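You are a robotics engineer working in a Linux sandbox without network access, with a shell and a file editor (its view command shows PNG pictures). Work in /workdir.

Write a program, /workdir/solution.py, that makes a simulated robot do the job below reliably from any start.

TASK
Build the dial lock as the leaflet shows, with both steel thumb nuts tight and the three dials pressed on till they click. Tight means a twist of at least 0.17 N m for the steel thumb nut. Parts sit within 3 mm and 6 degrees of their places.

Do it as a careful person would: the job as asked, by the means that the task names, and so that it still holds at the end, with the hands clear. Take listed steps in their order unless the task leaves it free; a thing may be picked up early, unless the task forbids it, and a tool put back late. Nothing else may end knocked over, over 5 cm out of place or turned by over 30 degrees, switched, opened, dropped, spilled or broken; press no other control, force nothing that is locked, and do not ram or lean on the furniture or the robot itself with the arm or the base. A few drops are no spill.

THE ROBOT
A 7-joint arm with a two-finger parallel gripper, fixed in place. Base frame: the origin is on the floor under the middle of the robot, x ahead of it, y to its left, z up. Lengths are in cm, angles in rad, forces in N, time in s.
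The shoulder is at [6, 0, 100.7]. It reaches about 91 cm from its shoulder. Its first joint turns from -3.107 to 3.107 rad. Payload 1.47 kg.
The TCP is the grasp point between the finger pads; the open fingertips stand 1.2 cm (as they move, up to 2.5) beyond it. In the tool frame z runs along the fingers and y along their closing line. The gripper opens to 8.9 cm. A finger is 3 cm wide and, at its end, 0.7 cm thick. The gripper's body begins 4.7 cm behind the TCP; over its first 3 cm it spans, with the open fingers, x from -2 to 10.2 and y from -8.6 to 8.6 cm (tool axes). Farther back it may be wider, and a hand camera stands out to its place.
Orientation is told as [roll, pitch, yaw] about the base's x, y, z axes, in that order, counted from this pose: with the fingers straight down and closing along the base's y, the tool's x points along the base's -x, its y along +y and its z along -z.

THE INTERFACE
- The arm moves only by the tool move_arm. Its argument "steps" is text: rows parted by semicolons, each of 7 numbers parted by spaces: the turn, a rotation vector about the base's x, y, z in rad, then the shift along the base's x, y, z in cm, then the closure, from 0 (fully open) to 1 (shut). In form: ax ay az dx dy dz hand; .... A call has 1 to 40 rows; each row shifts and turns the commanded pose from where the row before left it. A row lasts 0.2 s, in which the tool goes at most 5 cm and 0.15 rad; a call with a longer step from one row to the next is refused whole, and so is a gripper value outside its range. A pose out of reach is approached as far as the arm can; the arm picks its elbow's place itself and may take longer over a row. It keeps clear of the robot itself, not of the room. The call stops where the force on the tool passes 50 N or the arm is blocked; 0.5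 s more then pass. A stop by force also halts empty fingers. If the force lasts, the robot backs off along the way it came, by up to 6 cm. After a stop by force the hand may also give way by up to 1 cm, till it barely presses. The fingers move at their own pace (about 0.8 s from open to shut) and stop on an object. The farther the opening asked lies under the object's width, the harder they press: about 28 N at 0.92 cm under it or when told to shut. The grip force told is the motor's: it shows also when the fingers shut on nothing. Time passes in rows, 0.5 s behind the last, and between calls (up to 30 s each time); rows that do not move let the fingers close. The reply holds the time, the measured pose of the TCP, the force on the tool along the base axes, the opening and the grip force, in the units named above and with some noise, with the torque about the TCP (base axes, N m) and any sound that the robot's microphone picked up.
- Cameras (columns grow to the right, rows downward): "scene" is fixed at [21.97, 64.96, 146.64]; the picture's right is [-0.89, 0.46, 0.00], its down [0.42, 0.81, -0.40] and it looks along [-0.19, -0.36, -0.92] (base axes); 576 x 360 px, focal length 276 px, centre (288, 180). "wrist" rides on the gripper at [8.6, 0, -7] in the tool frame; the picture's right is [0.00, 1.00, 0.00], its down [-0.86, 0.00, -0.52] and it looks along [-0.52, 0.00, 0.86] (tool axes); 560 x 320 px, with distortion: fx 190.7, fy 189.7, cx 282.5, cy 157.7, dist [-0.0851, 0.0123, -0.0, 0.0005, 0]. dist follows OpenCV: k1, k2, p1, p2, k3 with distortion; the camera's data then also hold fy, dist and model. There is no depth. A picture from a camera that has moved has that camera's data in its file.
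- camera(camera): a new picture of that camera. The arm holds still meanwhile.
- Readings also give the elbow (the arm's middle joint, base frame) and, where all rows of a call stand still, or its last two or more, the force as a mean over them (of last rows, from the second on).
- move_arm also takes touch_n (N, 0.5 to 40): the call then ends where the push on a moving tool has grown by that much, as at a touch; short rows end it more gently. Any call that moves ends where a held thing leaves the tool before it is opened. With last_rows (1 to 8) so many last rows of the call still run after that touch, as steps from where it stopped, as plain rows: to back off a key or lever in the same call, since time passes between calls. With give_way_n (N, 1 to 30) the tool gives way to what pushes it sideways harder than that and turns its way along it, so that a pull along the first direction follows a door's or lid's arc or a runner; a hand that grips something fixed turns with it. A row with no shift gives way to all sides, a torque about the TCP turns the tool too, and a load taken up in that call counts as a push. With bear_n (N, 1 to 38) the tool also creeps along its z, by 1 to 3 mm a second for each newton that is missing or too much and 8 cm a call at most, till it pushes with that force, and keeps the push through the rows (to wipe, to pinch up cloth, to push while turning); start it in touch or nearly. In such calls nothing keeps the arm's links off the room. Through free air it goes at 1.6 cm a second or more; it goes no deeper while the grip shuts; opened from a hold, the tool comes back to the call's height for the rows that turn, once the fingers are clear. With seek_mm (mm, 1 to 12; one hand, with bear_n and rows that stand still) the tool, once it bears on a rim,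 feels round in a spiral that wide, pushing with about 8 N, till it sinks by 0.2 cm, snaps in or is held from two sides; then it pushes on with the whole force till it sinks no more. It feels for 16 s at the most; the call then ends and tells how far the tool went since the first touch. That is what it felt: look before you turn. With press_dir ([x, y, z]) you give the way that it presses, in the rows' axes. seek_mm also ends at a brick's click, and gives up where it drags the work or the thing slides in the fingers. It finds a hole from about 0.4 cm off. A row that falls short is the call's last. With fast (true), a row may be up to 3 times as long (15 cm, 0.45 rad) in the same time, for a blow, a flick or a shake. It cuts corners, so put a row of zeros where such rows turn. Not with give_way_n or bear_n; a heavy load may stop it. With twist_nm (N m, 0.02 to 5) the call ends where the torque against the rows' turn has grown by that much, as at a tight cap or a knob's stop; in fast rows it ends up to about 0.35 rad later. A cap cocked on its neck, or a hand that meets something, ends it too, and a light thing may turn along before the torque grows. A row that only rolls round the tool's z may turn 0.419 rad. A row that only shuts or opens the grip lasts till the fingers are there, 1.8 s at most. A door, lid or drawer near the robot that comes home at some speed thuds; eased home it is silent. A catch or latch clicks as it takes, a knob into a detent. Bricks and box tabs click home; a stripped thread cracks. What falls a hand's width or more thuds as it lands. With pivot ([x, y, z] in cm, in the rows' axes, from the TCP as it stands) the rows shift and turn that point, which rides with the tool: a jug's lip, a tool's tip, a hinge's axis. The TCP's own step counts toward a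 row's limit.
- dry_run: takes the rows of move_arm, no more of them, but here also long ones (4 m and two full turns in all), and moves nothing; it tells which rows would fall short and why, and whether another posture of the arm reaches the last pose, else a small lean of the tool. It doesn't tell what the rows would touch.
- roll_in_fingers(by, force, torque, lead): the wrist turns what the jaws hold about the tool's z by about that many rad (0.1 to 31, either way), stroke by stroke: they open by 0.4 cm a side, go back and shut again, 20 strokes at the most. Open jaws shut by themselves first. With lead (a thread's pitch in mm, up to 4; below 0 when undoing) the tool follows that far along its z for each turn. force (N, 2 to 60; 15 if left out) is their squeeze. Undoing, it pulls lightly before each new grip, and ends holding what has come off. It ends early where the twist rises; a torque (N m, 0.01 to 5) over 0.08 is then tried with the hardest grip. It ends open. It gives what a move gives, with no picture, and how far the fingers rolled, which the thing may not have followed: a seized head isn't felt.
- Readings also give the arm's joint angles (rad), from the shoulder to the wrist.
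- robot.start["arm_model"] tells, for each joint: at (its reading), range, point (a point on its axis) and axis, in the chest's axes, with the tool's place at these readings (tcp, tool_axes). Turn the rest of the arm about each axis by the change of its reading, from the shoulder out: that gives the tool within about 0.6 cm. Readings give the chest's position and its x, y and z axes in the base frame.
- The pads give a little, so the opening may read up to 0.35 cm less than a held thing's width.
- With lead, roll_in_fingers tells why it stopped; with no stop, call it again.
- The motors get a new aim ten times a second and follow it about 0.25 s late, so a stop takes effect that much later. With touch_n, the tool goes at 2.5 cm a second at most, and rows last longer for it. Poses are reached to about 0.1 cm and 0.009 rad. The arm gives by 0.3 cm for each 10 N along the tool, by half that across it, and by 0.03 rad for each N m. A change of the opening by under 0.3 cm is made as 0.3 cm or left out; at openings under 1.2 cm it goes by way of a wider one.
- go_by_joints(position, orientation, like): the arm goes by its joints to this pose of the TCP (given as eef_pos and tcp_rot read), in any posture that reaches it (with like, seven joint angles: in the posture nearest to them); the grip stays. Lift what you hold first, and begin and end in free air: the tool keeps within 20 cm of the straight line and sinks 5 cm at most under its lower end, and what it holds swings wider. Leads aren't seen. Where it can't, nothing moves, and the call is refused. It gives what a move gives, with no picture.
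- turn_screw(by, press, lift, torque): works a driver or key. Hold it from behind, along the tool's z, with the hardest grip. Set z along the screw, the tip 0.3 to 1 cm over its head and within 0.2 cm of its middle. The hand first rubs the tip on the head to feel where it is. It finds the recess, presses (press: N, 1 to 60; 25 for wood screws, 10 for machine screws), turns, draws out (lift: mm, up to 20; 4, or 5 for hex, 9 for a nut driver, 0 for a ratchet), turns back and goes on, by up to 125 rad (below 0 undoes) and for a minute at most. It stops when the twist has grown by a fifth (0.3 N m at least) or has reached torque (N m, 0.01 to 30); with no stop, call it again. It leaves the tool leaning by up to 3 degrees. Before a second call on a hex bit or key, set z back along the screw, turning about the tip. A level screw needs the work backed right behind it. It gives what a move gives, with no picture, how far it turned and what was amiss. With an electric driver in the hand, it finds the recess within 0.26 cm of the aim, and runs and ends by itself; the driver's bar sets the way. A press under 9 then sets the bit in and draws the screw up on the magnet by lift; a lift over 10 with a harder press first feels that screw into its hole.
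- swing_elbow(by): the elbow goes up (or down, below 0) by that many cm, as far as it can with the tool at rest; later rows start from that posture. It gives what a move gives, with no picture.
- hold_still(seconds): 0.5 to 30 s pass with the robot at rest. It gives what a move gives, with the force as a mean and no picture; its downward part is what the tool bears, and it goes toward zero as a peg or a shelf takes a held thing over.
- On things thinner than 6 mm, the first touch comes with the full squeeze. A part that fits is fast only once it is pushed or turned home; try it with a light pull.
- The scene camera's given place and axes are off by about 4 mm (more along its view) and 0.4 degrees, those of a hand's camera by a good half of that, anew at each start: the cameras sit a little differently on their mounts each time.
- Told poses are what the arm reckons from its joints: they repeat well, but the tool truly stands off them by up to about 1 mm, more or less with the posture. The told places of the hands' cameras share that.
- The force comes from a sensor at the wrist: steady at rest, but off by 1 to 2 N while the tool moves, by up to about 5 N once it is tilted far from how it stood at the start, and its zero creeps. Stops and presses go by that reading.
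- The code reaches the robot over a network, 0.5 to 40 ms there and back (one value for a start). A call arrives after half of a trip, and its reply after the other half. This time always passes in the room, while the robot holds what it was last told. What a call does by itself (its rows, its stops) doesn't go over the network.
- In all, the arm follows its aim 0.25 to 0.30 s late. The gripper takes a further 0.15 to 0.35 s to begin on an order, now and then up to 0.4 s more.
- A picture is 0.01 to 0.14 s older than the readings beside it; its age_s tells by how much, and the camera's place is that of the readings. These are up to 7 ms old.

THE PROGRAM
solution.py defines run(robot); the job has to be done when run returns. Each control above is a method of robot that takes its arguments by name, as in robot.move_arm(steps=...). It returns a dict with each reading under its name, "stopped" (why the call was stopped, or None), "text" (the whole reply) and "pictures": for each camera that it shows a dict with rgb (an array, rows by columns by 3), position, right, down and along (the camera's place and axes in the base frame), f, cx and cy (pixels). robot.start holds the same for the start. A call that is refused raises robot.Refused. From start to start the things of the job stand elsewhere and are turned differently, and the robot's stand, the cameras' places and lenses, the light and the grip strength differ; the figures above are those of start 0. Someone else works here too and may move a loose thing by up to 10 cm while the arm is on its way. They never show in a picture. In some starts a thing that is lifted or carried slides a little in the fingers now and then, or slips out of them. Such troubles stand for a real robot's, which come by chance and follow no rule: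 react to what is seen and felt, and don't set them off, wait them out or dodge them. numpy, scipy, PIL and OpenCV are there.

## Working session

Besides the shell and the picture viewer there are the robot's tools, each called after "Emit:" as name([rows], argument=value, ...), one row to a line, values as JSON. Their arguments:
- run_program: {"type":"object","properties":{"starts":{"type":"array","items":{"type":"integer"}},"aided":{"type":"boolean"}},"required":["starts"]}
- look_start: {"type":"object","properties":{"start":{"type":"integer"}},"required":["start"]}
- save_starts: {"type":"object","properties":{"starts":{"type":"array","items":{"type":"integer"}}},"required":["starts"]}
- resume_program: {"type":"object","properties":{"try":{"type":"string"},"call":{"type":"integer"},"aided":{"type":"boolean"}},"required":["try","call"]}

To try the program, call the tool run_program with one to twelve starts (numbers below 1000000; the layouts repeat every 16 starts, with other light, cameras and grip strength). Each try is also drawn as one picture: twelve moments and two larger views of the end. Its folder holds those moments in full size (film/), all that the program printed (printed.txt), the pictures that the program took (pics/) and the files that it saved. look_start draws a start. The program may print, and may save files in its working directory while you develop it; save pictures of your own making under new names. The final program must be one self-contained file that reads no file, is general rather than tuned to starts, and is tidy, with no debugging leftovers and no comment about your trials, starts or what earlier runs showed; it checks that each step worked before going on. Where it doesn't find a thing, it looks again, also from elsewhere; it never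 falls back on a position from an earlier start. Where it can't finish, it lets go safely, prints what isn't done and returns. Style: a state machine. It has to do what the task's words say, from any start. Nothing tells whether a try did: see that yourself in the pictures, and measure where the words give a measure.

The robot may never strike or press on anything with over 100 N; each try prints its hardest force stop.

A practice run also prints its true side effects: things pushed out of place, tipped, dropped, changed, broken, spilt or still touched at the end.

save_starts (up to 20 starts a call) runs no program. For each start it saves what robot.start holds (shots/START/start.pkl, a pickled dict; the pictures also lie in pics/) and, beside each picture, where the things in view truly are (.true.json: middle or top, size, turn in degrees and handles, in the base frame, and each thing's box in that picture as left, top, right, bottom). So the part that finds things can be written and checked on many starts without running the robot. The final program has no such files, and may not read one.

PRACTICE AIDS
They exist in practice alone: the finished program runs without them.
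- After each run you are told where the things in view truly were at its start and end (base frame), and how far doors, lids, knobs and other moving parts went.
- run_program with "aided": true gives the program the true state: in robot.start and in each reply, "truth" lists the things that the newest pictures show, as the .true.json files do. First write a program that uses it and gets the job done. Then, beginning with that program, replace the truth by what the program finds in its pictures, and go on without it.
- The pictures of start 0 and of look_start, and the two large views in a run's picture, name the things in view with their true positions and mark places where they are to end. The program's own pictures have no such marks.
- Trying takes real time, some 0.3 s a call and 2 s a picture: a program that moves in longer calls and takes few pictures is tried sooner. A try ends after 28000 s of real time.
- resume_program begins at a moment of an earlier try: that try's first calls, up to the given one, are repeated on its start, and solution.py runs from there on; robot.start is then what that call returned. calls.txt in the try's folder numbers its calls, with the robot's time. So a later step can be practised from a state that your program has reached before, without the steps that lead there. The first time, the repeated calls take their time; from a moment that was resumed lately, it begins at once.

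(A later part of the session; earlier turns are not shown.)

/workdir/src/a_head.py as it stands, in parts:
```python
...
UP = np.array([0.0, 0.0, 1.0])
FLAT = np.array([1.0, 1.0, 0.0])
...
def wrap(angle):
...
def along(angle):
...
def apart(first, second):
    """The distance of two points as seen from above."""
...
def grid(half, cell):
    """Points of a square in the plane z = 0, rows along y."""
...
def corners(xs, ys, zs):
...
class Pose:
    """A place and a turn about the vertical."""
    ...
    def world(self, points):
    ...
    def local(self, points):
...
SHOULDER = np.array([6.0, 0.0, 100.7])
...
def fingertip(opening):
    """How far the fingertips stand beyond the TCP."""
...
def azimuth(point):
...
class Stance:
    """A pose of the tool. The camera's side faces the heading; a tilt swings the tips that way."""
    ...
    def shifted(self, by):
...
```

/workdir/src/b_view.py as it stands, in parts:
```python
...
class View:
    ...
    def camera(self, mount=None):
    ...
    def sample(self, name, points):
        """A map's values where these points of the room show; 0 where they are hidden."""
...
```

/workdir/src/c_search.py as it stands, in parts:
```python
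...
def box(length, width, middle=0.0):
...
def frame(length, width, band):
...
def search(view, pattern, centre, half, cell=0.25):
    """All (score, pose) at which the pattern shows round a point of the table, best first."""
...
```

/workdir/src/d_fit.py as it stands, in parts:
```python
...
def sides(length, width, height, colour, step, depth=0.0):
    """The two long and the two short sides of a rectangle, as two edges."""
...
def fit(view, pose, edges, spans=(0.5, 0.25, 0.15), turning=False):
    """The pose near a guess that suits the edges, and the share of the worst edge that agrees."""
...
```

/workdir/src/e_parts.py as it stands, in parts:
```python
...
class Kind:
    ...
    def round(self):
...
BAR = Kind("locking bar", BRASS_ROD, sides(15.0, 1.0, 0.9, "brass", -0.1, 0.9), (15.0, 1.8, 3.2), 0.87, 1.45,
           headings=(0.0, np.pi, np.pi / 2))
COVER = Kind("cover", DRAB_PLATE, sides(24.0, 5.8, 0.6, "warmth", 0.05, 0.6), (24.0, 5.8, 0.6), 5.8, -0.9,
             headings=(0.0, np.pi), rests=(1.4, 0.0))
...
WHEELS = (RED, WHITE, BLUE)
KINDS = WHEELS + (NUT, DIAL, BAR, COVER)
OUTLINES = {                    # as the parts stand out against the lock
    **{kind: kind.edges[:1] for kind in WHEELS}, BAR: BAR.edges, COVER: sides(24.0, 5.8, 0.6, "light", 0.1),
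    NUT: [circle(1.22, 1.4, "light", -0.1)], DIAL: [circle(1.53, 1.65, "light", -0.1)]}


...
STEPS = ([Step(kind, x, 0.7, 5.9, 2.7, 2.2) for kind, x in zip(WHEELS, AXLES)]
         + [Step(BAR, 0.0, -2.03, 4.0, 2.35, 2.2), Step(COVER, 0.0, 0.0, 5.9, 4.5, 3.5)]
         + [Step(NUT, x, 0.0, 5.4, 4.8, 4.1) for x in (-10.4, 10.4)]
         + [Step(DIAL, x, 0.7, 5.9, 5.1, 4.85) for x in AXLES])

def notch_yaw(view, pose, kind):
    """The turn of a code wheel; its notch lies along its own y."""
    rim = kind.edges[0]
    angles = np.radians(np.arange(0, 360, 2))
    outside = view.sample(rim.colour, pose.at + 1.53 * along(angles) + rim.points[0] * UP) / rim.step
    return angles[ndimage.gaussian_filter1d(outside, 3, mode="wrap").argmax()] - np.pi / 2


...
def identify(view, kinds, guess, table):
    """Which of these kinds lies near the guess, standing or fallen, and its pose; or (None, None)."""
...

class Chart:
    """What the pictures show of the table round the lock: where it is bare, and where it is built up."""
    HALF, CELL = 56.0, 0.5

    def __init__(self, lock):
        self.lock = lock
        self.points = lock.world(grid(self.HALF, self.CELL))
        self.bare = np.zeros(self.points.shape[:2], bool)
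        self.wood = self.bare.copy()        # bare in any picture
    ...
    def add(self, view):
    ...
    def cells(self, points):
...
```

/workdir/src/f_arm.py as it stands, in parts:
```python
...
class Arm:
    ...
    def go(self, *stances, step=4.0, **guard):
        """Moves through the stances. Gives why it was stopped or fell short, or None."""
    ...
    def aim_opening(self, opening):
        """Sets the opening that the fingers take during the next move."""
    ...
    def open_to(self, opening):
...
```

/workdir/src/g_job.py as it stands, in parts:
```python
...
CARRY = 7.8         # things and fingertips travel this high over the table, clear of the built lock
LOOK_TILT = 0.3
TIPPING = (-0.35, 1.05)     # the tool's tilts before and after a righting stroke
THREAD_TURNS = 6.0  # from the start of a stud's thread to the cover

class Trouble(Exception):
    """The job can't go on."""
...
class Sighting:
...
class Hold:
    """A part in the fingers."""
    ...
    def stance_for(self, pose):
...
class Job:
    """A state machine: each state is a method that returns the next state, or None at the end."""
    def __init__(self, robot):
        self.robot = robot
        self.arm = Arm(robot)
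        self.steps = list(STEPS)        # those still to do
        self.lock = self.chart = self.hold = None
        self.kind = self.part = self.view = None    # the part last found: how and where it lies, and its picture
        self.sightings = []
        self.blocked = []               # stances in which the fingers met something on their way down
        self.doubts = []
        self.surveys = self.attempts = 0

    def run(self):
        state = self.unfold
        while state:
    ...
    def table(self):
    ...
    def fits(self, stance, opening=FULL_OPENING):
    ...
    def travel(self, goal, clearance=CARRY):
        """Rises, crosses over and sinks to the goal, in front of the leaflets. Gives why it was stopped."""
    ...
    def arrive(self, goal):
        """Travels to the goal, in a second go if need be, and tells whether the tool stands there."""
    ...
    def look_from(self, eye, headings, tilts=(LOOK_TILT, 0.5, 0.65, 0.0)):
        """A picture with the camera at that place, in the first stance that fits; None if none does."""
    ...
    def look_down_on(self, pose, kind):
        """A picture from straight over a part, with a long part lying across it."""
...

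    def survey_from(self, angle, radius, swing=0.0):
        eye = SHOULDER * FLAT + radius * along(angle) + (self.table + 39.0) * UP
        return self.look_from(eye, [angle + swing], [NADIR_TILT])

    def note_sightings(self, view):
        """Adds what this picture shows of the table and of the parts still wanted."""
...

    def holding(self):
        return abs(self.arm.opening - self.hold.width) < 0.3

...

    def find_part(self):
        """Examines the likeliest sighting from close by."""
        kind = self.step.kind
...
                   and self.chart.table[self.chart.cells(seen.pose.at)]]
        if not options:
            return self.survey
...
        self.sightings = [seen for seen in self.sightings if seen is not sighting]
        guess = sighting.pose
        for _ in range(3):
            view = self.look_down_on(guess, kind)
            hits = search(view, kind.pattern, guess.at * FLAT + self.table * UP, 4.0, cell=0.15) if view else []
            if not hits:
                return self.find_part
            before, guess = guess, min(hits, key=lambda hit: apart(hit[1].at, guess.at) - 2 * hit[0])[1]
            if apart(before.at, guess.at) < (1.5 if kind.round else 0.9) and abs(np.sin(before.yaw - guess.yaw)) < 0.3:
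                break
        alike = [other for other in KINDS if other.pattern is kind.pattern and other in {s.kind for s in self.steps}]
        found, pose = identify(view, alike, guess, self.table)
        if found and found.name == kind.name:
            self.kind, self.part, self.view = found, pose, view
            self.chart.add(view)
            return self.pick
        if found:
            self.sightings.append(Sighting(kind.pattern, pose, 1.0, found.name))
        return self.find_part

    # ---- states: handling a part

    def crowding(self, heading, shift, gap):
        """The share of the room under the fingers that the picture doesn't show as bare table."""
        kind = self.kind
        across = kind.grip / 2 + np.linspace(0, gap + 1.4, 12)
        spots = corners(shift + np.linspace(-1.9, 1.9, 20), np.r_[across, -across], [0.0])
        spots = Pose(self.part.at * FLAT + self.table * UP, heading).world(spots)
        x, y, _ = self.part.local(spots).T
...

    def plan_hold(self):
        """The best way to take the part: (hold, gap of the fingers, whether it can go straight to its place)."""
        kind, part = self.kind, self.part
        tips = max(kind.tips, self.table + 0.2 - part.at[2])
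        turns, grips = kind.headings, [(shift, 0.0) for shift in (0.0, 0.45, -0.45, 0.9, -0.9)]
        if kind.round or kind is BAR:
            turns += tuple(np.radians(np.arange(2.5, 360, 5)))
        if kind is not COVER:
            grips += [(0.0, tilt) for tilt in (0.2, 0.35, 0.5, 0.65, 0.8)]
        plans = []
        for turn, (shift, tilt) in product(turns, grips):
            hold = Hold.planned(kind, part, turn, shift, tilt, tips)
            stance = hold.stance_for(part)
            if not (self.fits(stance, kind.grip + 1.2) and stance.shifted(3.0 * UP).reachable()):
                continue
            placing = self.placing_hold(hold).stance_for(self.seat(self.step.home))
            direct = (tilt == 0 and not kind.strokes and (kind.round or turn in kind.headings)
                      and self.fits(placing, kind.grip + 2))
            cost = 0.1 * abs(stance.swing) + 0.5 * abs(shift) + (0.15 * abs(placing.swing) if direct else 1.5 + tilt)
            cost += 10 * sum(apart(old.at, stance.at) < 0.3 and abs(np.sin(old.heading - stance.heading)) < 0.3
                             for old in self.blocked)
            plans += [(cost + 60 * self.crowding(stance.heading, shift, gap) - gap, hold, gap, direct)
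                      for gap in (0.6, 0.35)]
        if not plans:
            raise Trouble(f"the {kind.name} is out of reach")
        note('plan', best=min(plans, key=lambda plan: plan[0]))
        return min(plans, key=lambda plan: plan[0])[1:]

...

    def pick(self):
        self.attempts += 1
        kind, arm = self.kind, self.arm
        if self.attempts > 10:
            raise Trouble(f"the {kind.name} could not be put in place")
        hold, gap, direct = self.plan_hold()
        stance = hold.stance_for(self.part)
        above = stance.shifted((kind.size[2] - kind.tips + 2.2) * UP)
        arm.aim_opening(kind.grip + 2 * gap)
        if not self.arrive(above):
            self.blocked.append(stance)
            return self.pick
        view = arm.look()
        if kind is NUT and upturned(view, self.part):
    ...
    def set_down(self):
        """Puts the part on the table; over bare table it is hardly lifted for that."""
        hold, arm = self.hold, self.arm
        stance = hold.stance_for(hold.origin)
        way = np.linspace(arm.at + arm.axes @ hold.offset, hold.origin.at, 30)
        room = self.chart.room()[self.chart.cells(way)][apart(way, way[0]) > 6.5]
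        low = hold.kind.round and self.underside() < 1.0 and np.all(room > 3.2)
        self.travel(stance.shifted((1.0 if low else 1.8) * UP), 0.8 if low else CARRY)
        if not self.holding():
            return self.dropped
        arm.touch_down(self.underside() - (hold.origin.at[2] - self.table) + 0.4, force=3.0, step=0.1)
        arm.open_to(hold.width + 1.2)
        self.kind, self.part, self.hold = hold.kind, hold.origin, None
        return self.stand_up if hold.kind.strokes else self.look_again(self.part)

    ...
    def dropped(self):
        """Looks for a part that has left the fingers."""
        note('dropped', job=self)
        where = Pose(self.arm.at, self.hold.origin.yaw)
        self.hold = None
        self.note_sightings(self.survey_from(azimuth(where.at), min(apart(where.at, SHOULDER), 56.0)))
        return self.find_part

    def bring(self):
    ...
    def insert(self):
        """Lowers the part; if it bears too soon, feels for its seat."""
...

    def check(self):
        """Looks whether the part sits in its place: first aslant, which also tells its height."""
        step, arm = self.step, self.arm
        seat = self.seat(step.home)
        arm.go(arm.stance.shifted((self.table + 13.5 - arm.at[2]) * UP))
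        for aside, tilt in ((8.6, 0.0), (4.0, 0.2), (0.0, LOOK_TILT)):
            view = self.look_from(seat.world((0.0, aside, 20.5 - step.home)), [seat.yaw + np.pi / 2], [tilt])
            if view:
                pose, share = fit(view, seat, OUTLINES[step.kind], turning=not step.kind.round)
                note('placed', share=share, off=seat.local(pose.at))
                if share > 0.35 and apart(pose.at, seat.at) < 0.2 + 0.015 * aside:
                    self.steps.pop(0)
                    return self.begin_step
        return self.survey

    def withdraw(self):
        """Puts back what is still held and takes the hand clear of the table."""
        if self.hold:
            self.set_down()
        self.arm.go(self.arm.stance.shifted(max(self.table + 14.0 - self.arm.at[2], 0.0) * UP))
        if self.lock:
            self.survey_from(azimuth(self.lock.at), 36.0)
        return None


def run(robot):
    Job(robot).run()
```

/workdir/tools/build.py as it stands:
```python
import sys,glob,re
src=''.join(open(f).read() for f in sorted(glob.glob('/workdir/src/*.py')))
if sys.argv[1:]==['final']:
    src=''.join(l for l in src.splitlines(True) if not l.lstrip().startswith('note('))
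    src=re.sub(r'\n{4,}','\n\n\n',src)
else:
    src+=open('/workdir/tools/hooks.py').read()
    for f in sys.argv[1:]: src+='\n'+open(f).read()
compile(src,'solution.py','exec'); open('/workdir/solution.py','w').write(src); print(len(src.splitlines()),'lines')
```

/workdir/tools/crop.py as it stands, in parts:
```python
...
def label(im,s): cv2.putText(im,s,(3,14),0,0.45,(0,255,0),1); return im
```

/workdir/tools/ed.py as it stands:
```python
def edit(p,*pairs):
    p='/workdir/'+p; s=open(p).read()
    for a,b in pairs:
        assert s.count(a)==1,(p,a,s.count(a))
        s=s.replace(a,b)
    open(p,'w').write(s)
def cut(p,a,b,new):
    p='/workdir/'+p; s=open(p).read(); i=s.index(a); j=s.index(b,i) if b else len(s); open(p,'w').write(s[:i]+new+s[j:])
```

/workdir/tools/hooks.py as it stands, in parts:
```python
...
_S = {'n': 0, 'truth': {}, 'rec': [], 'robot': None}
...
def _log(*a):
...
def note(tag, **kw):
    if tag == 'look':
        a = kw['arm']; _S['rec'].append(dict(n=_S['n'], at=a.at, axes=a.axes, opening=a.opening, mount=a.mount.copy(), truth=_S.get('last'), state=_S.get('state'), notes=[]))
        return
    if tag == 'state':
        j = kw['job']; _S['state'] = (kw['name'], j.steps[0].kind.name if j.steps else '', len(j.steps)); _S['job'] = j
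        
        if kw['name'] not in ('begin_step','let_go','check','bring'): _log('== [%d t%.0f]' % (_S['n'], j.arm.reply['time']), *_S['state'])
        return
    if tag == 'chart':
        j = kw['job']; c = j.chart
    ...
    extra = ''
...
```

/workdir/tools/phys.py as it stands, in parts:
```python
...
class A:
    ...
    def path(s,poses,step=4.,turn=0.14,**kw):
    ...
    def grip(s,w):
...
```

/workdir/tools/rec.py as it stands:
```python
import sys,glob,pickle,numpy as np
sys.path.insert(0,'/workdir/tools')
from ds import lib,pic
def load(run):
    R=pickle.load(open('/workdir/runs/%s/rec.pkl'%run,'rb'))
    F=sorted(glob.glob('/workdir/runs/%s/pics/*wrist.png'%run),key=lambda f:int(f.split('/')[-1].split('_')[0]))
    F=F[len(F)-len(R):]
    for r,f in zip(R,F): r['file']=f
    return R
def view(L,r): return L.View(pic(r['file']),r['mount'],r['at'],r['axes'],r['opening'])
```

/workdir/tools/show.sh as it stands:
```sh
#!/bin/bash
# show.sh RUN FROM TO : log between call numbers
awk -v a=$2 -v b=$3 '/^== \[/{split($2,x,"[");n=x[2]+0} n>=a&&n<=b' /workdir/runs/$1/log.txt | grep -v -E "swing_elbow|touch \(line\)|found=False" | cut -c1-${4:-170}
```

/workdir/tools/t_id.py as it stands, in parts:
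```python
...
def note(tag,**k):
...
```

```bash
cd /workdir && tools/show.sh 031_start22 426 470 | head -40; tools/show.sh 031_start31 138 200 | grep -v -E "plan|way"; tools/show.sh 031_start23 312 335
```

```text
== [426 t964] bring_nearer dial 1
   spot pose=Pose([47.63 25.96 74.  ],-103.9) swing=-0.800 
== [426 t964] set_down dial 1
== [430 t974] stand_up dial 1
   gripped width=3.170 high=0.803 
   tipped width=3.170 high=1.664 
   gripped width=3.170 high=1.573 
     #446 move_arm {} [47.23, 25.98, 79.34] F [0.5, 0.0, 0.8] w 0.0 | stopped in row 15: the held thing left the tool
   tipped width=0.000 high=3.864 
== [448 t1015] find_part dial 1
== [453 t1021] find_part dial 1
== [455 t1024] find_part dial 1
== [457 t1027] find_part dial 1
== [459 t1029] find_part dial 1
== [459 t1029] survey dial 1
== [462 t1034] find_part dial 1
   measure kind=dial pose=Pose([43.4  26.23 74.12],0.0) share=1.000  TRUE number dial d=[ 0.   -0.03  0.68] yaw -33.0 tilt 0
== [465 t1037] pick dial 1
   plan best=(-0.594,Hold([0.   0.   2.71] turn 38 tilt 0.00 w 0.00),0.600,True) 
   hover moved=[0.074 0.021 0.   ] share=1.000 turn=0.000 
   held hold=Hold([0.01 0.   2.76] turn 38 tilt 0.00 w 3.17)  TRUE number dial d=[-0.01  0.03  1.98] yaw -33.0 tilt 0
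   over hold=Hold([0.01 0.   2.76] turn 90 tilt 0.00 w 3.17)  TRUE number dial d=[-0.02 -0.03  2.03] yaw -25.0 tilt 0
== [138 t229] dropped locking bar 7
   dropped 
== [140 t231] find_part locking bar 7
== [140 t231] survey locking bar 7
== [142 t238] find_part locking bar 7
   measure kind=locking bar pose=Pose([48.21 17.15 73.97],161.5) share=0.912  TRUE locking bar d=[-0.17 -0.11  1.63] yaw -18.0 tilt 0
== [147 t248] pick locking bar 7
   hover moved=[ 0.    -0.067  0.   ] share=0.875 turn=0.012 
   held hold=Hold([-0.   -0.    3.88] turn 90 tilt 0.00 w 0.90)  TRUE locking bar d=[0.17 0.01 2.25] yaw -18.0 tilt 0
   over hold=Hold([-0.   -0.    3.88] turn 90 tilt 0.00 w 0.90)  TRUE locking bar d=[ 0.13 -0.09  2.63] yaw -39.0 tilt 1
== [159 t266] insert locking bar 7
   down left=1.480 
     #161 move_arm {'bear_n': 8.0, 'seek_mm': 3} [47.76, 34.42, 81.39] F [0.6, -0.2, 9.1] w 0.9 | the tool went since the first touch: [0.05, 0.13, -0.3]
   down left=1.210 
     #169 move_arm {'bear_n': 8.0, 'seek_mm': 6} [47.12, 34.44, 81.39] F [1.4, -1.3, 7.3] w 0.9 | the tool went since the first touch: [-0.6, 0.1, -0.03]
== [175 t322] set_down locking bar 7
== [178 t331] find_part locking bar 7
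   measure kind=locking bar pose=Pose([48.09 17.03 73.97],166.9) share=0.838  TRUE locking bar d=[-0.06 -0.19  1.63] yaw -13.0 tilt 0
== [180 t333] pick locking bar 7
   hover moved=[-0.    -0.049  0.   ] share=0.950 turn=0.006 
   held hold=Hold([-0.03 -0.    3.97] turn 90 tilt 0.00 w 0.90)  TRUE locking bar d=[ 0.14 -0.04  2.34] yaw -13.0 tilt 0
   over hold=Hold([-0.03 -0.    3.97] turn 90 tilt 0.00 w 0.90)  TRUE locking bar d=[ 0.19 -0.01  2.36] yaw -44.0 tilt 0
== [195 t354] insert locking bar 7
   down left=-0.140 
   placed share=0.429 off=[-0.179 -0.221  0.   ]  TRUE locking bar d=[0.01 0.19 3.83] yaw -45.0 tilt 0
== [200 t364] find_part cover 6
   measure kind=cover pose=Pose([26.58 31.98 75.37],134.1) share=0.821  TRUE black lock cover d=[-0.   -0.02  0.33] yaw -46.0 tilt 0
== [313 t817] find_part dial 1
== [315 t819] find_part dial 1
== [315 t819] survey dial 1
== [317 t823] find_part dial 1
   measure kind=dial pose=Pose([75.87 43.64 74.09],0.0) share=0.696  TRUE number dial d=[-0.07  0.06  0.71] yaw 151.0 tilt 0
== [319 t826] pick dial 1
   plan best=(1.401,Hold([-1.22  0.    2.9 ] turn 32 tilt 0.50 w 0.00),0.600,False) 
   hover moved=[ 0.039 -0.033  0.   ] share=0.739 turn=0.000 
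   held hold=Hold([-1.29  0.    2.92] turn 32 tilt 0.50 w 3.17)  TRUE number dial d=[-0.88 -0.18  2.22] yaw 151.0 tilt 0
== [327 t836] bring_nearer dial 1
   spot pose=Pose([58.7  32.21 74.  ],-58.6) swing=-0.000 
== [327 t836] set_down dial 1
== [330 t843] find_part dial 1
   measure kind=dial pose=Pose([58.65 32.23 74.09],0.0) share=0.935  TRUE number dial d=[-0.05  0.07  0.71] yaw 150.0 tilt 0
== [334 t847] pick dial 1
   plan best=(-0.588,Hold([0.   0.   2.71] turn 32 tilt 0.00 w 0.00),0.600,True) 
   hover moved=[0.034 0.041 0.   ] share=0.913 turn=0.000 
   held hold=Hold([0.04 0.   2.68] turn 32 tilt 0.00 w 3.17)  TRUE number dial d=[ 0.03 -0.05  1.87] yaw 150.0 tilt 0
   over hold=Hold([0.04 0.   2.68] turn 90 tilt 0.00 w 3.17)  TRUE number dial d=[ 0.06 -0.14  1.9 ] yaw 162.0 tilt 0
```

```bash
cd /workdir && sed -i "s/^ALT=.*/ALT={'locking bar':{'d%.2f'%d:S(15,1,.9,'warmth',-.1,d) for d in (0,.15,.3,.45)}}/" tools/t_check2.py && python3 tools/t_check2.py 019 020 025 029 030 031 | grep bar; python3 - <<'E'
import glob,re,numpy as np
D=[]
for f in sorted(glob.glob('/workdir/runs/0[123]*/log.txt')):
    y=None
    for l in open(f):
        m=re.search(r'lock pose=Pose\(\[[^\]]*\],([-\d.]+)',l)
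        if m: y=float(m[1])
        m=re.search(r'placed .*TRUE (\w+) code wheel .* yaw ([-\d.]+)',l)
        if m and y is not None: D.append((round((float(m[2])-y+180)%360-180,1),f.split('/')[3],m[1]))
a=np.array([d[0] for d in D]); print(len(a),np.percentile(abs(a),[50,90,95]),[d for d in D if abs(d[0])>4])
E
tools/show.sh 030_start18 100 135 | grep -E "blue|seek|down"; ls start0/pics view | head -30
```

```text
('locking bar', 'd0.00') 37 share [0.59 0.66 0.76 0.81] off mean [-0.03  0.11] max [0.13 0.22 0.29] 031_start17
('locking bar', 'd0.15') 37 share [0.61 0.65 0.75 0.81] off mean [-0.03  0.08] max [0.1  0.2  0.26] 031_start17
('locking bar', 'd0.30') 37 share [0.56 0.64 0.74 0.81] off mean [-0.03  0.05] max [0.07 0.17 0.24] 031_start31
('locking bar', 'd0.45') 37 share [0.51 0.59 0.74 0.81] off mean [-0.03  0.02] max [0.09 0.14 0.21] 031_start31
146 [1.1   3.1   6.075] [(-6.9, '019_start3', 'blue'), (24.9, '020_start9', 'red'), (24.9, '020_start9', 'red'), (24.9, '020_start9', 'red'), (4.1, '025_start10', 'white'), (6.1, '030_start16', 'blue'), (15.0, '030_start18', 'blue'), (-4.1, '031_start24', 'red'), (-6.1, '031_start29', 'red'), (-6.1, '031_start30', 'red'), (6.0, '031_start31', 'blue')]
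   down left=-0.310 
== [131 t200] find_part blue code wheel 8
   measure kind=blue code wheel pose=Pose([39.16 50.95 74.01],0.0) share=0.960  TRUE blue code wheel d=[0.04 0.05 1.29] yaw -151.0 tilt 0
== [133 t202] pick blue code wheel 8
   held hold=Hold([ 0.   -0.    3.46] turn 88 tilt 0.00 w 1.58)  TRUE blue code wheel d=[-0.03 -0.08  2.17] yaw -151.0 tilt 0
   over hold=Hold([ 0.   -0.    3.46] turn 88 tilt 0.00 w 1.58)  TRUE blue code wheel d=[0.   0.06 2.18] yaw -33.0 tilt 0
start0/pics:
000_scene.json
000_scene.png
000_wrist.json
000_wrist.png

view:
a.png
all.txt
b.png
c.png
m_scene0.png
m_scene1.png
m_wrist0.png
m_wrist1.png
placed.png
```

```bash
cd /workdir && ls pics shots runs | head -60 | tr '\n' ' '; ls runs/00[1-5]*/pics | head -40 | tr '\n' ' '; python3 -c "
import json;d=json.load(open('shots/14/pics/000_scene.true.json'));print(str(d)[:1500])"
```

```text
pics:  runs: 002_start1 003_start14 004_start14 005_start14 006_start0 006_start12 007_start1 007_start10 007_start11 007_start13 007_start2 007_start3 007_start4 007_start5 007_start6 007_start7 007_start8 007_start9 008_start14 008_start15 009_start15 010_start14 011_start14 012_start14 013_start14 014_start14 015_start14 015_start4 016_start14 016_start4 016_start7 017_start7 018_start7 019_start0 019_start1 019_start2 019_start3 019_start4 019_start7 020_start10 020_start11 020_start12 020_start13 020_start15 020_start2 020_start5 020_start6 020_start8 020_start9 021_start10 022_start10 023_start10 024_start14 025_start10 025_start11 025_start13 025_start6 runs/002_start1/pics: 000_scene.json 000_scene.png 000_wrist.json 000_wrist.png  runs/003_start14/pics: 000_scene.json 000_scene.png 000_wrist.json 000_wrist.png 002_wrist.json 002_wrist.png  runs/004_start14/pics: 000_scene.json 000_scene.png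 000_wrist.json 000_wrist.png 002_wrist.json 002_wrist.png 004_wrist.json 004_wrist.png 006_wrist.json 006_wrist.png 008_wrist.json 008_wrist.png 011_wrist.json 011_wrist.png 013_wrist.json 013_wrist.png 016_wrist.json 016_wrist.png 018_wrist.json 018_wrist.png  runs/005_start14/pics: 000_scene.json 000_scene.png 000_wrist.json {'time_s': 0.0, 'things': [{'name': 'red code wheel', 'centre': [43.2, -1.2, 75.3], 'size': [3.4, 3.2, 2.6], 'yaw': 64.0, 'tilt': 0, 'foot_top_z': [74.0, 76.6], 'box': [418, 223, 429, 233]}, {'name': 'white code wheel', 'centre': [57.1, 21.1, 75.3], 'size': [3.4, 3.2, 2.6], 'yaw': 74.0, 'tilt': 0, 'foot_top_z': [74.0, 76.6], 'box': [462, 195, 473, 204]}, {'name': 'blue code wheel', 'centre': [57.3, -0.2, 75.3], 'size': [3.4, 3.2, 2.6], 'yaw': 11.0, 'tilt': 0, 'foot_top_z': [74.0, 76.6], 'box': [462, 237, 475, 248]}, {'name': 'locking bar', 'centre': [32.2, -22.7, 75.6], 'size': [15.0, 1.4, 3.2], 'yaw': 32.0, 'tilt': 0, 'foot_top_z': [74.0, 77.2], 'box': [354, 262, 403, 271]}, {'name': 'black lock cover', 'centre': [40.9, 20.3, 75.7], 'size': [24.0, 5.8, 0.6], 'yaw': -90.0, 'tilt': 0, 'foot_top_z': [75.4, 76.0], 'box': [413, 165, 434, 208]}, {'name': 'number dial', 'centre': [44.8, -21.6, 74.8], 'size': [3.2, 3.2, 1.7], 'yaw': -49.0, 'tilt': 0, 'foot_top_z': [74.0, 75.7], 'box': [415, 276, 429, 289]}, {'name': 'number dial', 'centre': [32.9, 6.4, 74.8], 'size': [3.2, 3.2, 1.7], 'yaw': -46.0, 'tilt': 0, 'foot_top_z': [74.0, 75.7], 'box': [392, 198, 402, 207]}, {'name': 'number dial', 'centre': [52.3, -21.5, 74.8], 'size': [3.2, 3.2, 1.7], 'yaw': -150.0, 'tilt': 0, 'foot_top_z': [74.0, 75.7], 'box': [443, 287, 458, 301]}, {'name': 'steel thumb nut', 'centre': [41.4, -7.4, 74.7], 'size': [2.5, 2.4, 1.4], 'yaw': 38.0, 'tilt': 0, 'foot_top_z': [74.0, 75.4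], 'box': [412, 236, 421, 2
```

View /workdir/runs/031_start30/film.png

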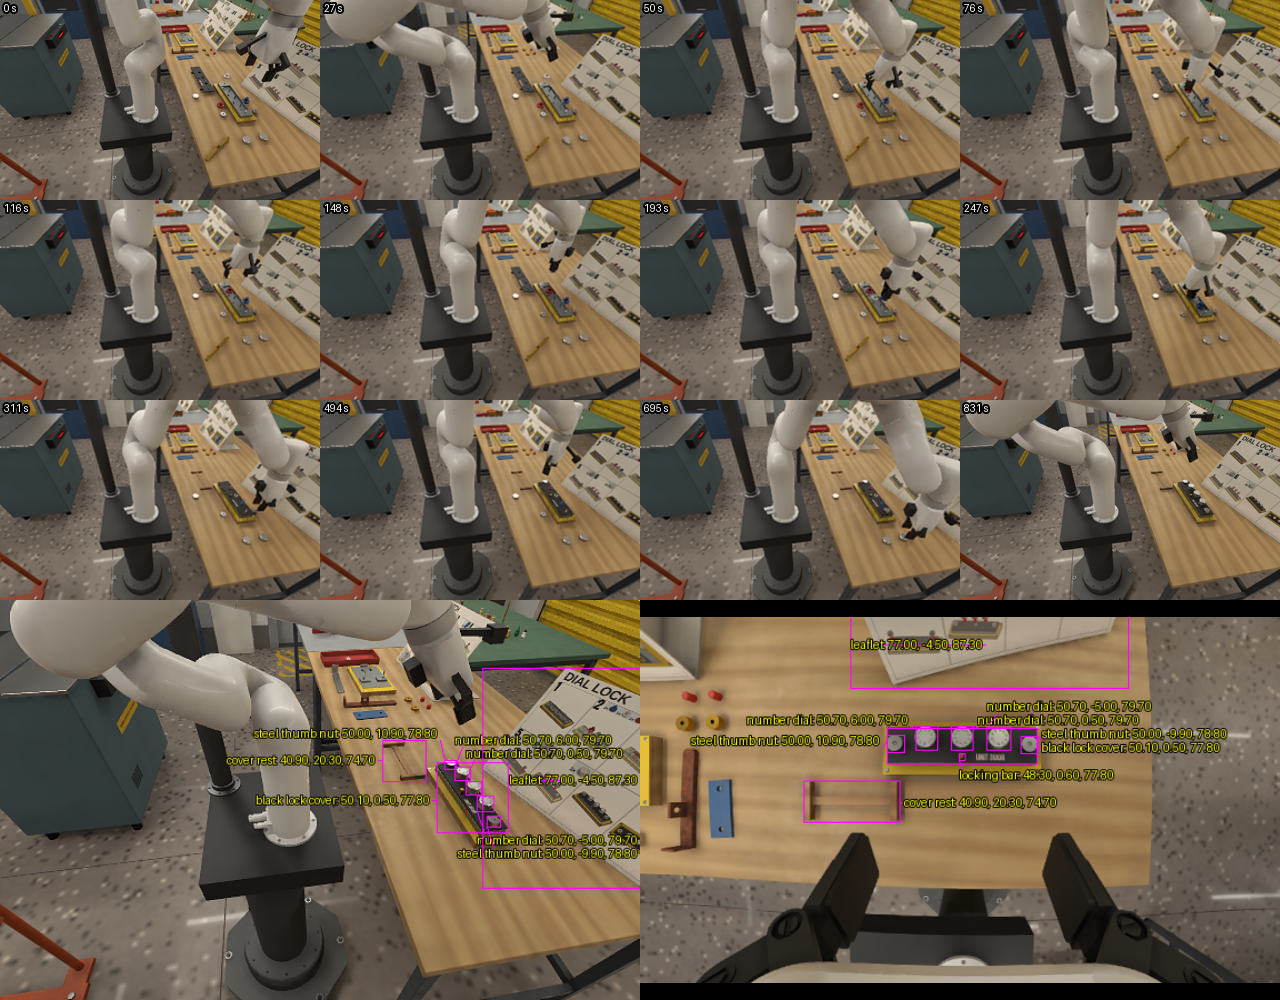

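```bash
cd /workdir && cat > tools/t_notch.py <<'E'
import sys; sys.path.insert(0,'/workdir/tools')
from crop import *
import os,re,collections,pickle
L=lib(); G=collections.defaultdict(list)
runs=[os.path.basename(d) for a in sys.argv[1:] for d in sorted(glob.glob('/workdir/runs/%s*'%a)) if os.path.exists(d+'/rec.pkl')]
for run in runs:
    try: R=load(run)
    except Exception: continue
    lock=None; last=None
    for r in R:
        for t,k in r['notes']:
            if t=='lock': lock=L.Pose(*k['pose'])
            if t=='placed' and r['truth'] and 'wheel' in r['state'][1] and k['share']>.35:
                st=L.STEPS[10-r['state'][2]]
                v=view(L,r); seat=L.Pose(lock.world((st.x,st.y,st.home)),lock.yaw)
                p,s=L.fit(v,seat,L.OUTLINES[st.kind]); T=[t for t in r['truth'] if t['name']==st.kind.name][0]
                G[st.kind.name].append((np.degrees(L.wrap(L.notch_yaw(v,p,st.kind)-np.radians(T['yaw']))),run))
for k,v in G.items():
    a=np.array([x[0] for x in v]); print(k,len(a),np.round(np.percentile(a,[0,5,50,95,100]),1),np.round(a.std(),1),[(round(x[0]),x[1]) for x in v if abs(x[0])>3])
E
python3 tools/t_notch.py 019 020 025 029 030 031
```

```text
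Traceback (most recent call last):
  File "/workdir/tools/t_notch.py", line 13, in <module>
    if t=='placed' and r['truth'] and 'wheel' in r['state'][1] and k['share']>.35:
                                                                   ~^^^^^^^^^
KeyError: 'share'
```

```bash
cd /workdir && sed -i "s/k\['share'\]>.35/k.get('share',1)>.35/" tools/t_notch.py && python3 tools/t_notch.py 019 020 025 029 030 031
```

```text
red code wheel 40 [-180. -180. -177.  179.  179.] 154.1 [(-178, '019_start0'), (-179, '019_start1'), (-177, '019_start2'), (-178, '019_start3'), (179, '019_start4'), (179, '019_start7'), (-179, '020_start10'), (178, '020_start11'), (-179, '020_start12'), (-176, '020_start13'), (-179, '020_start2'), (-179, '020_start5'), (-178, '020_start6'), (179, '020_start8'), (179, '025_start10'), (178, '025_start11'), (-178, '025_start13'), (179, '025_start6'), (-176, '025_start8'), (-177, '025_start9'), (-178, '029_start3'), (-176, '029_start5'), (-178, '030_start12'), (177, '030_start15'), (-176, '030_start16'), (-180, '030_start17'), (-177, '030_start18'), (179, '030_start19'), (177, '030_start20'), (-177, '030_start9'), (-180, '031_start17'), (-175, '031_start21'), (-179, '031_start22'), (-177, '031_start23'), (-177, '031_start24'), (-177, '031_start26'), (-180, '031_start27'), (-171, '031_start29'), (-176, '031_start30'), (-176, '031_start31')]
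white code wheel 40 [-1. -1.  0.  1.  1.] 0.7 []
blue code wheel 38 [-180.  -180.    -3.5  179.   179. ] 177.2 [(-179, '019_start0'), (179, '019_start1'), (-180, '019_start2'), (-169, '019_start3'), (-180, '019_start4'), (-179, '019_start7'), (179, '020_start11'), (-178, '020_start12'), (-177, '020_start13'), (-178, '020_start2'), (-178, '020_start5'), (176, '020_start6'), (-180, '020_start8'), (-179, '025_start10'), (177, '025_start11'), (-177, '025_start13'), (177, '025_start6'), (177, '025_start8'), (-180, '029_start3'), (179, '029_start5'), (-179, '030_start12'), (177, '030_start15'), (171, '030_start16'), (179, '030_start17'), (162, '030_start18'), (177, '030_start19'), (177, '030_start20'), (-177, '030_start9'), (178, '031_start17'), (177, '031_start21'), (-180, '031_start22'), (-177, '031_start23'), (179, '031_start24'), (-177, '031_start26'), (178, '031_start27'), (-179, '031_start29'), (178, '031_start30'), (173, '031_start31')]
```

```bash
cd /workdir && python3 - <<'E'
import sys; sys.path.insert(0,'tools')
from ed import *
edit('src/e_parts.py',
('''    **{kind: kind.edges[:1] for kind in WHEELS}, BAR: BAR.edges, COVER: sides(24.0, 5.8, 0.6, "light", 0.1),
''','''    **{kind: kind.edges[:1] for kind in WHEELS},
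    BAR: sides(15.0, 1.0, 0.9, "warmth", -0.1, 0.35), COVER: sides(24.0, 5.8, 0.6, "light", 0.1),
'''),
('''def notch_yaw(view, pose, kind):
    """The turn of a code wheel; its notch lies along its own y."""
    rim = kind.edges[0]
    angles = np.radians(np.arange(0, 360, 2))
''','''def notch_yaw(view, pose, kind, span=np.pi):
    """The turn of a code wheel, within the span round that of the pose; its notch lies along its own y."""
    rim = kind.edges[0]
    angles = pose.yaw + np.pi / 2 + np.arange(-span, span, np.radians(2))
'''))
cut('src/g_job.py','    def check(self):','    def withdraw(self):','''    def check(self):
        """Looks whether the part sits in its place: first aslant, which also tells its height."""
        step, arm = self.step, self.arm
        seat = self.seat(step.home)
        arm.go(arm.stance.shifted((self.table + 13.5 - arm.at[2]) * UP))
        for aside, tilt in ((8.6, 0.0), (4.0, 0.2), (0.0, LOOK_TILT)):
            view = self.look_from(seat.world((0.0, aside, 20.5 - step.home)), [seat.yaw + np.pi / 2], [tilt])
            if not view:
                continue
            pose, share = fit(view, seat, OUTLINES[step.kind], turning=not step.kind.round)
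            note('placed', share=share, off=seat.local(pose.at))
            if share > 0.35 and apart(pose.at, seat.at) < 0.2 + 0.015 * aside:
                self.part = Pose(pose.at, notch_yaw(view, pose, step.kind, 1.2)) if step.kind in WHEELS else seat
                if abs(self.part.yaw - seat.yaw) > 0.06 and self.attempts < MOST_ATTEMPTS:
                    return self.turn_wheel
                self.steps.pop(0)
                return self.begin_step
        return self.survey

    def turn_wheel(self):
        """Turns a wheel on its axle till its notch points away from the bar."""
        step, arm = self.step, self.arm
        self.attempts += 1
        hub = self.seat(step.release + step.kind.tips + fingertip(step.kind.grip))
        stance = Stance(hub.at, self.part.yaw + np.pi / 2)
        arm.aim_opening(step.kind.grip + 1.2)
        if self.arrive(stance.shifted(2.5 * UP)) and not arm.go(stance, step=0.4, touch_n=5.0):
            arm.open_to(0.0)
            arm.go(replace(stance, heading=hub.yaw + np.pi / 2))
            arm.open_to(step.kind.grip + 0.8)
        return self.check

''')
edit('src/g_job.py',('if self.attempts > 10:','if self.attempts > MOST_ATTEMPTS:'),
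('THREAD_TURNS = 6.0 ','MOST_ATTEMPTS = 12  # at one step\nTHREAD_TURNS = 6.0 '))
E
sed -i 's/L.notch_yaw(v,p,st.kind)/L.notch_yaw(v,p,st.kind,1.2)/' tools/t_notch.py; python3 tools/t_notch.py 019 020 025 029 030 031; sed -n 1,12p src/g_job.py
```

```text
red code wheel 40 [-1.7 -0.9  0.1  1.2  1.4] 0.8 []
white code wheel 40 [-1.8 -0.8  0.2  1.3  1.5] 0.7 []
blue code wheel 38 [-1.8 -0.9 -0.7  1.1  1.2] 0.7 []

# ---------------------------------------------------------------- the job

CARRY = 7.8         # things and fingertips travel this high over the table, clear of the built lock
LOOK_TILT = 0.3
TIPPING = (-0.35, 1.05)     # the tool's tilts before and after a righting stroke
MOST_ATTEMPTS = 12  # at one step
THREAD_TURNS = 6.0  # from the start of a stud's thread to the cover


class Trouble(Exception):
    """The job can't go on."""
```

```bash
cd /workdir && cp -r src src_before_salvage && python3 - <<'E'
import sys; sys.path.insert(0,'tools')
from ed import *
edit('src/e_parts.py',
('''class Chart:''','''def relief(points):
    """How high the lock's base and tray stand at these points of its frame."""
    x, y, _ = np.moveaxis(points, -1, 0)
    return 1.8 * box(27.0, 9.0)(x, y) + 1.7 * box(24.0, 5.8)(x, y)


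def new_thing(before, after, lock):
    """The pose of the largest thing on or beside the lock that only the later picture shows, or None."""
    spots = grid(18.0, 0.125)[72:-72] + 4.6 * UP
    old, new = (np.dstack([view.sample(name, lock.world(spots)) for name in ("light", "warmth", "redness", "wood")])
                for view in (before, after))
    change = abs(new - old)[..., :3].sum(axis=2) / (np.maximum(old, new)[..., 0] + 0.15)
    changed = (change > 0.3) & (old[..., 0] * new[..., 0] > 0) & ((new[..., 3] < 0.5) | (relief(spots) > 0))
    labels, _ = ndimage.label(ndimage.binary_opening(ndimage.binary_closing(changed, iterations=2), iterations=3))
    blob = spots[labels == np.bincount(labels[labels > 0], minlength=2)[1:].argmax() + 1]
    note('blob', size=len(blob), change=change, labels=labels)
    if len(blob) < 120:
        return None
    middle, eye = blob.mean(axis=0), lock.local(after.camera()[0])
    middle += (middle - eye) * (relief(middle) + 1.1 - middle[2]) / (middle - eye)[2]
    x, y = np.linalg.eigh(np.cov(blob[:, :2].T))[1][:, 1]
    return Pose(lock.world(middle), lock.yaw + np.arctan2(y, x))


class Chart:'''))
cut('src/g_job.py','    def find_part(self):','    # ---- states: handling a part','''    def find_part(self):
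        """Examines the likeliest sighting from close by."""
        kind = self.step.kind
        options = [seen for seen in self.sightings if seen.pattern is kind.pattern and seen.name in (None, kind.name)
                   and self.chart.table[self.chart.cells(seen.pose.at)]]
        if not options:
            return self.survey
        sighting = max(options, key=lambda seen: (seen.name == kind.name, seen.score))
        self.sightings = [seen for seen in self.sightings if seen is not sighting]
        return self.pick if self.examine(sighting.pose) else self.find_part

''')
edit('src/g_job.py',
('''    def holding(self):''','''    def examine(self, guess):
        """Looks from close by at what lies there. Tells whether it is the part wanted."""
        kind = self.step.kind
        for _ in range(3):
            view = self.look_down_on(guess, kind)
            hits = search(view, kind.pattern, guess.at * FLAT + self.table * UP, 4.0, cell=0.15) if view else []
            if not hits:
                return False
            before, guess = guess, min(hits, key=lambda hit: apart(hit[1].at, guess.at) - 2 * hit[0])[1]
            if apart(before.at, guess.at) < (1.5 if kind.round else 0.9) and abs(np.sin(before.yaw - guess.yaw)) < 0.3:
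                break
        alike = [other for other in KINDS if other.pattern is kind.pattern and other in {s.kind for s in self.steps}]
        found, pose = identify(view, alike, guess, self.table)
        if found and found.name == kind.name:
            self.kind, self.part, self.view = found, pose, view
            self.chart.add(view)
            return True
        if found:
            self.sightings.append(Sighting(kind.pattern, pose, 1.0, found.name))
        return False

    def holding(self):'''),
('''    def survey_from(self,''','''    def look_over_lock(self):
        return self.look_from(self.lock.world(26.0 * UP), [self.lock.yaw + np.pi / 2])

    def survey_from(self,'''),
('''        self.surveys = self.attempts = 0
        return self.find_part
''','''        self.surveys = self.attempts = 0
        self.before = self.look_over_lock()
        return self.find_part
'''),
('''        self.sightings = []
''','''        self.before = None              # a picture of the lock from before this step
        self.sightings = []
'''),
('''    def pick(self):
        self.attempts += 1
        kind, arm = self.kind, self.arm
        if self.attempts > MOST_ATTEMPTS:
            raise Trouble(f"the {kind.name} could not be put in place")
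''','''    def count_attempt(self):
        self.attempts += 1
        if self.attempts > MOST_ATTEMPTS:
            raise Trouble(f"the {self.step.kind.name} could not be put in place")

    def pick(self):
        self.count_attempt()
        kind, arm = self.kind, self.arm
'''),
('''            cost += 10 * sum(apart(old.at, stance.at) < 0.3 and abs(np.sin(old.heading - stance.heading)) < 0.3
                             for old in self.blocked)
''','''            cost += 10 * self.failures(stance)
'''),
('''    def plan_hold(self):''','''    def failures(self, stance):
        """How often a grip like this has failed."""
        return sum(apart(old.at, stance.at) < 0.3 and abs(np.sin(old.heading - stance.heading)) < 0.3
                   for old in self.blocked)

    def plan_hold(self):'''),
('''        self.note_sightings(self.survey_from(azimuth(where.at), min(apart(where.at, SHOULDER), 56.0)))
        return self.find_part
''','''        self.note_sightings(self.survey_from(azimuth(where), min(apart(where, SHOULDER), 56.0)))
        return self.find_stray

    def find_stray(self):
        """Looks whether the part has come to lie on the lock or against it."""
        after = self.look_over_lock()
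        stray = new_thing(self.before, after, self.lock) if self.before and after else None
        note('stray', pose=stray)
        if stray is None:
            return self.find_part
        if relief(self.lock.local(stray.at)) == 0 and self.examine(stray) and apart(self.part.at, stray.at) < 2.5:
            return self.pick
        self.part = stray
        return self.salvage

    def plan_salvage(self, opening):
        """The stance for taking a stray part in which the fingers close on the least of the lock."""
        kind, part = self.step.kind, self.part
        posts = [(step, 0.4 if step in self.steps else step.kind.grip / 2 + 0.1)
                 for step in STEPS if step.kind is not COVER]
        swept = corners(np.linspace(-1.6, 1.6, 17), np.linspace(-1, 1, 33) * (opening / 2 + 0.9), [0.0])
        plans = []
        for turn, shift in product(np.radians(np.arange(0, 360, 15)) if kind.round else (0.0, np.pi),
                                   np.linspace(-1, 1, 5) * (1.2 if kind.round else 3.0)):
            middle = Pose(part.at + shift * along(part.yaw + turn), part.yaw + turn)
            spots = self.lock.local(middle.world(swept))
            stance = Stance(middle.at * FLAT + (self.table + relief(spots).max() + 2.7) * UP, middle.yaw)
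            caught = sum(np.sum(apart(spots, (step.x, step.y, 0.0)) < radius) for step, radius in posts)
            cost = np.sqrt(caught) + 3 * relief(spots).max() + abs(shift) + 10 * self.failures(stance)
            plans += [(cost + 0.1 * abs(stance.swing), stance)] if self.fits(stance, opening) else []
        if not plans:
            raise Trouble(f"the {kind.name} is out of reach")
        return min(plans, key=lambda plan: plan[0])[1]

    def salvage(self):
        """Takes a stray part as it lies; a light pull tells that nothing fixed is in the grip."""
        self.count_attempt()
        kind, arm = self.step.kind, self.arm
        opening = max(kind.size[1], kind.size[2]) + 1.6
        stance = self.plan_salvage(opening)
        self.blocked.append(stance)
        arm.aim_opening(opening)
        if not self.arrive(stance.shifted((self.table + CARRY + 3.0 - stance.at[2]) * UP)):
            return self.find_stray
        if arm.go(stance, step=0.4, touch_n=3.0):
            arm.go(arm.stance.shifted(0.25 * UP))
        arm.open_to(0.0)
        note('grabbed', width=arm.opening, over=arm.at[2] - stance.at[2], at=self.lock.local(arm.at), heading=stance.heading - self.lock.yaw)
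        if arm.opening < 0.75 or arm.go(arm.stance.shifted(3.0 * UP), step=0.2, touch_n=5.0):
            arm.open_to(opening)
            return self.find_stray
        self.hold = Hold(kind, 4.0 * UP, 0.0, 0.0, self.part, arm.opening)
        return self.bring_nearer
'''),
('''        where = Pose(self.arm.at, self.hold.origin.yaw)
        self.hold = None
''','''        where, self.hold = self.arm.at, None
'''),
('''                return self.begin_step
        return self.survey
''','''                return self.begin_step
        return self.find_stray
'''),
('- (hold.origin.at[2] - self.table) + 0.4, force=3.0','- (hold.origin.at[2] - self.table) + 1.8, force=3.0'))
edit('tools/hooks.py',
("    if tag == 'chart':","""    if tag == 'blob':
        cv2.imwrite('blob%d.png' % _S['n'], np.dstack([np.clip(kw['change'] * 300, 0, 255)] * 2 + [(kw['labels'] > 0) * 255]).astype(np.uint8)[::-1]); kw = dict(size=kw['size'])
    if tag == 'stray' and _S.get('last'):
        j = _S['job']; key = j.step.kind.name if 'wheel' in j.step.kind.name else j.step.kind.name.split()[-1]
        done = [j.seat(0, s).at for s in STEPS if s not in j.steps and s.kind is j.step.kind]
        T = [(np.round(j.lock.local(t['centre']), 1).tolist(), round(t['yaw'] - np.degrees(j.lock.yaw)), t['tilt']) for t in _S['last'] if t['name'].endswith(key) and all(apart(np.array(t['centre']), d) > .5 for d in done)]
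        _log('   stray', kw['pose'] and (np.round(j.lock.local(kw['pose'].at), 1).tolist(), round(np.degrees(kw['pose'].yaw - j.lock.yaw))), 'TRUE', [t for t in T if abs(t[0][0]) < 19 and abs(t[0][1]) < 10]); return
    if tag == 'chart':"""))
E
cat > tools/drop.py <<'E'
# dev: let each part fall once somewhere over the lock
_bring=Job.bring; _seen=set()
def _drop(j):
    n=len(j.steps)
    if n in _seen or n not in DROP: return _bring(j)
    _seen.add(n); rng=np.random.default_rng(int(abs(j.lock.at.sum())*1000)+n)
    p=Pose(j.lock.world((rng.uniform(-12,12),rng.uniform(-3.3,3.3),CARRY)),j.lock.yaw+rng.uniform(-.7,.7))
    j.travel(j.hold.stance_for(p))
    if j.holding(): j.arm.open_to(j.hold.width+2.5)
    _log('## let fall',j.step.kind.name,np.round(j.lock.local(p.at),1))
    return j.dropped
_drop.__name__='bring'; Job.bring=_drop
DROP=range(1,11)
E
python3 tools/build.py tools/drop.py
```

```text
1436 lines
```

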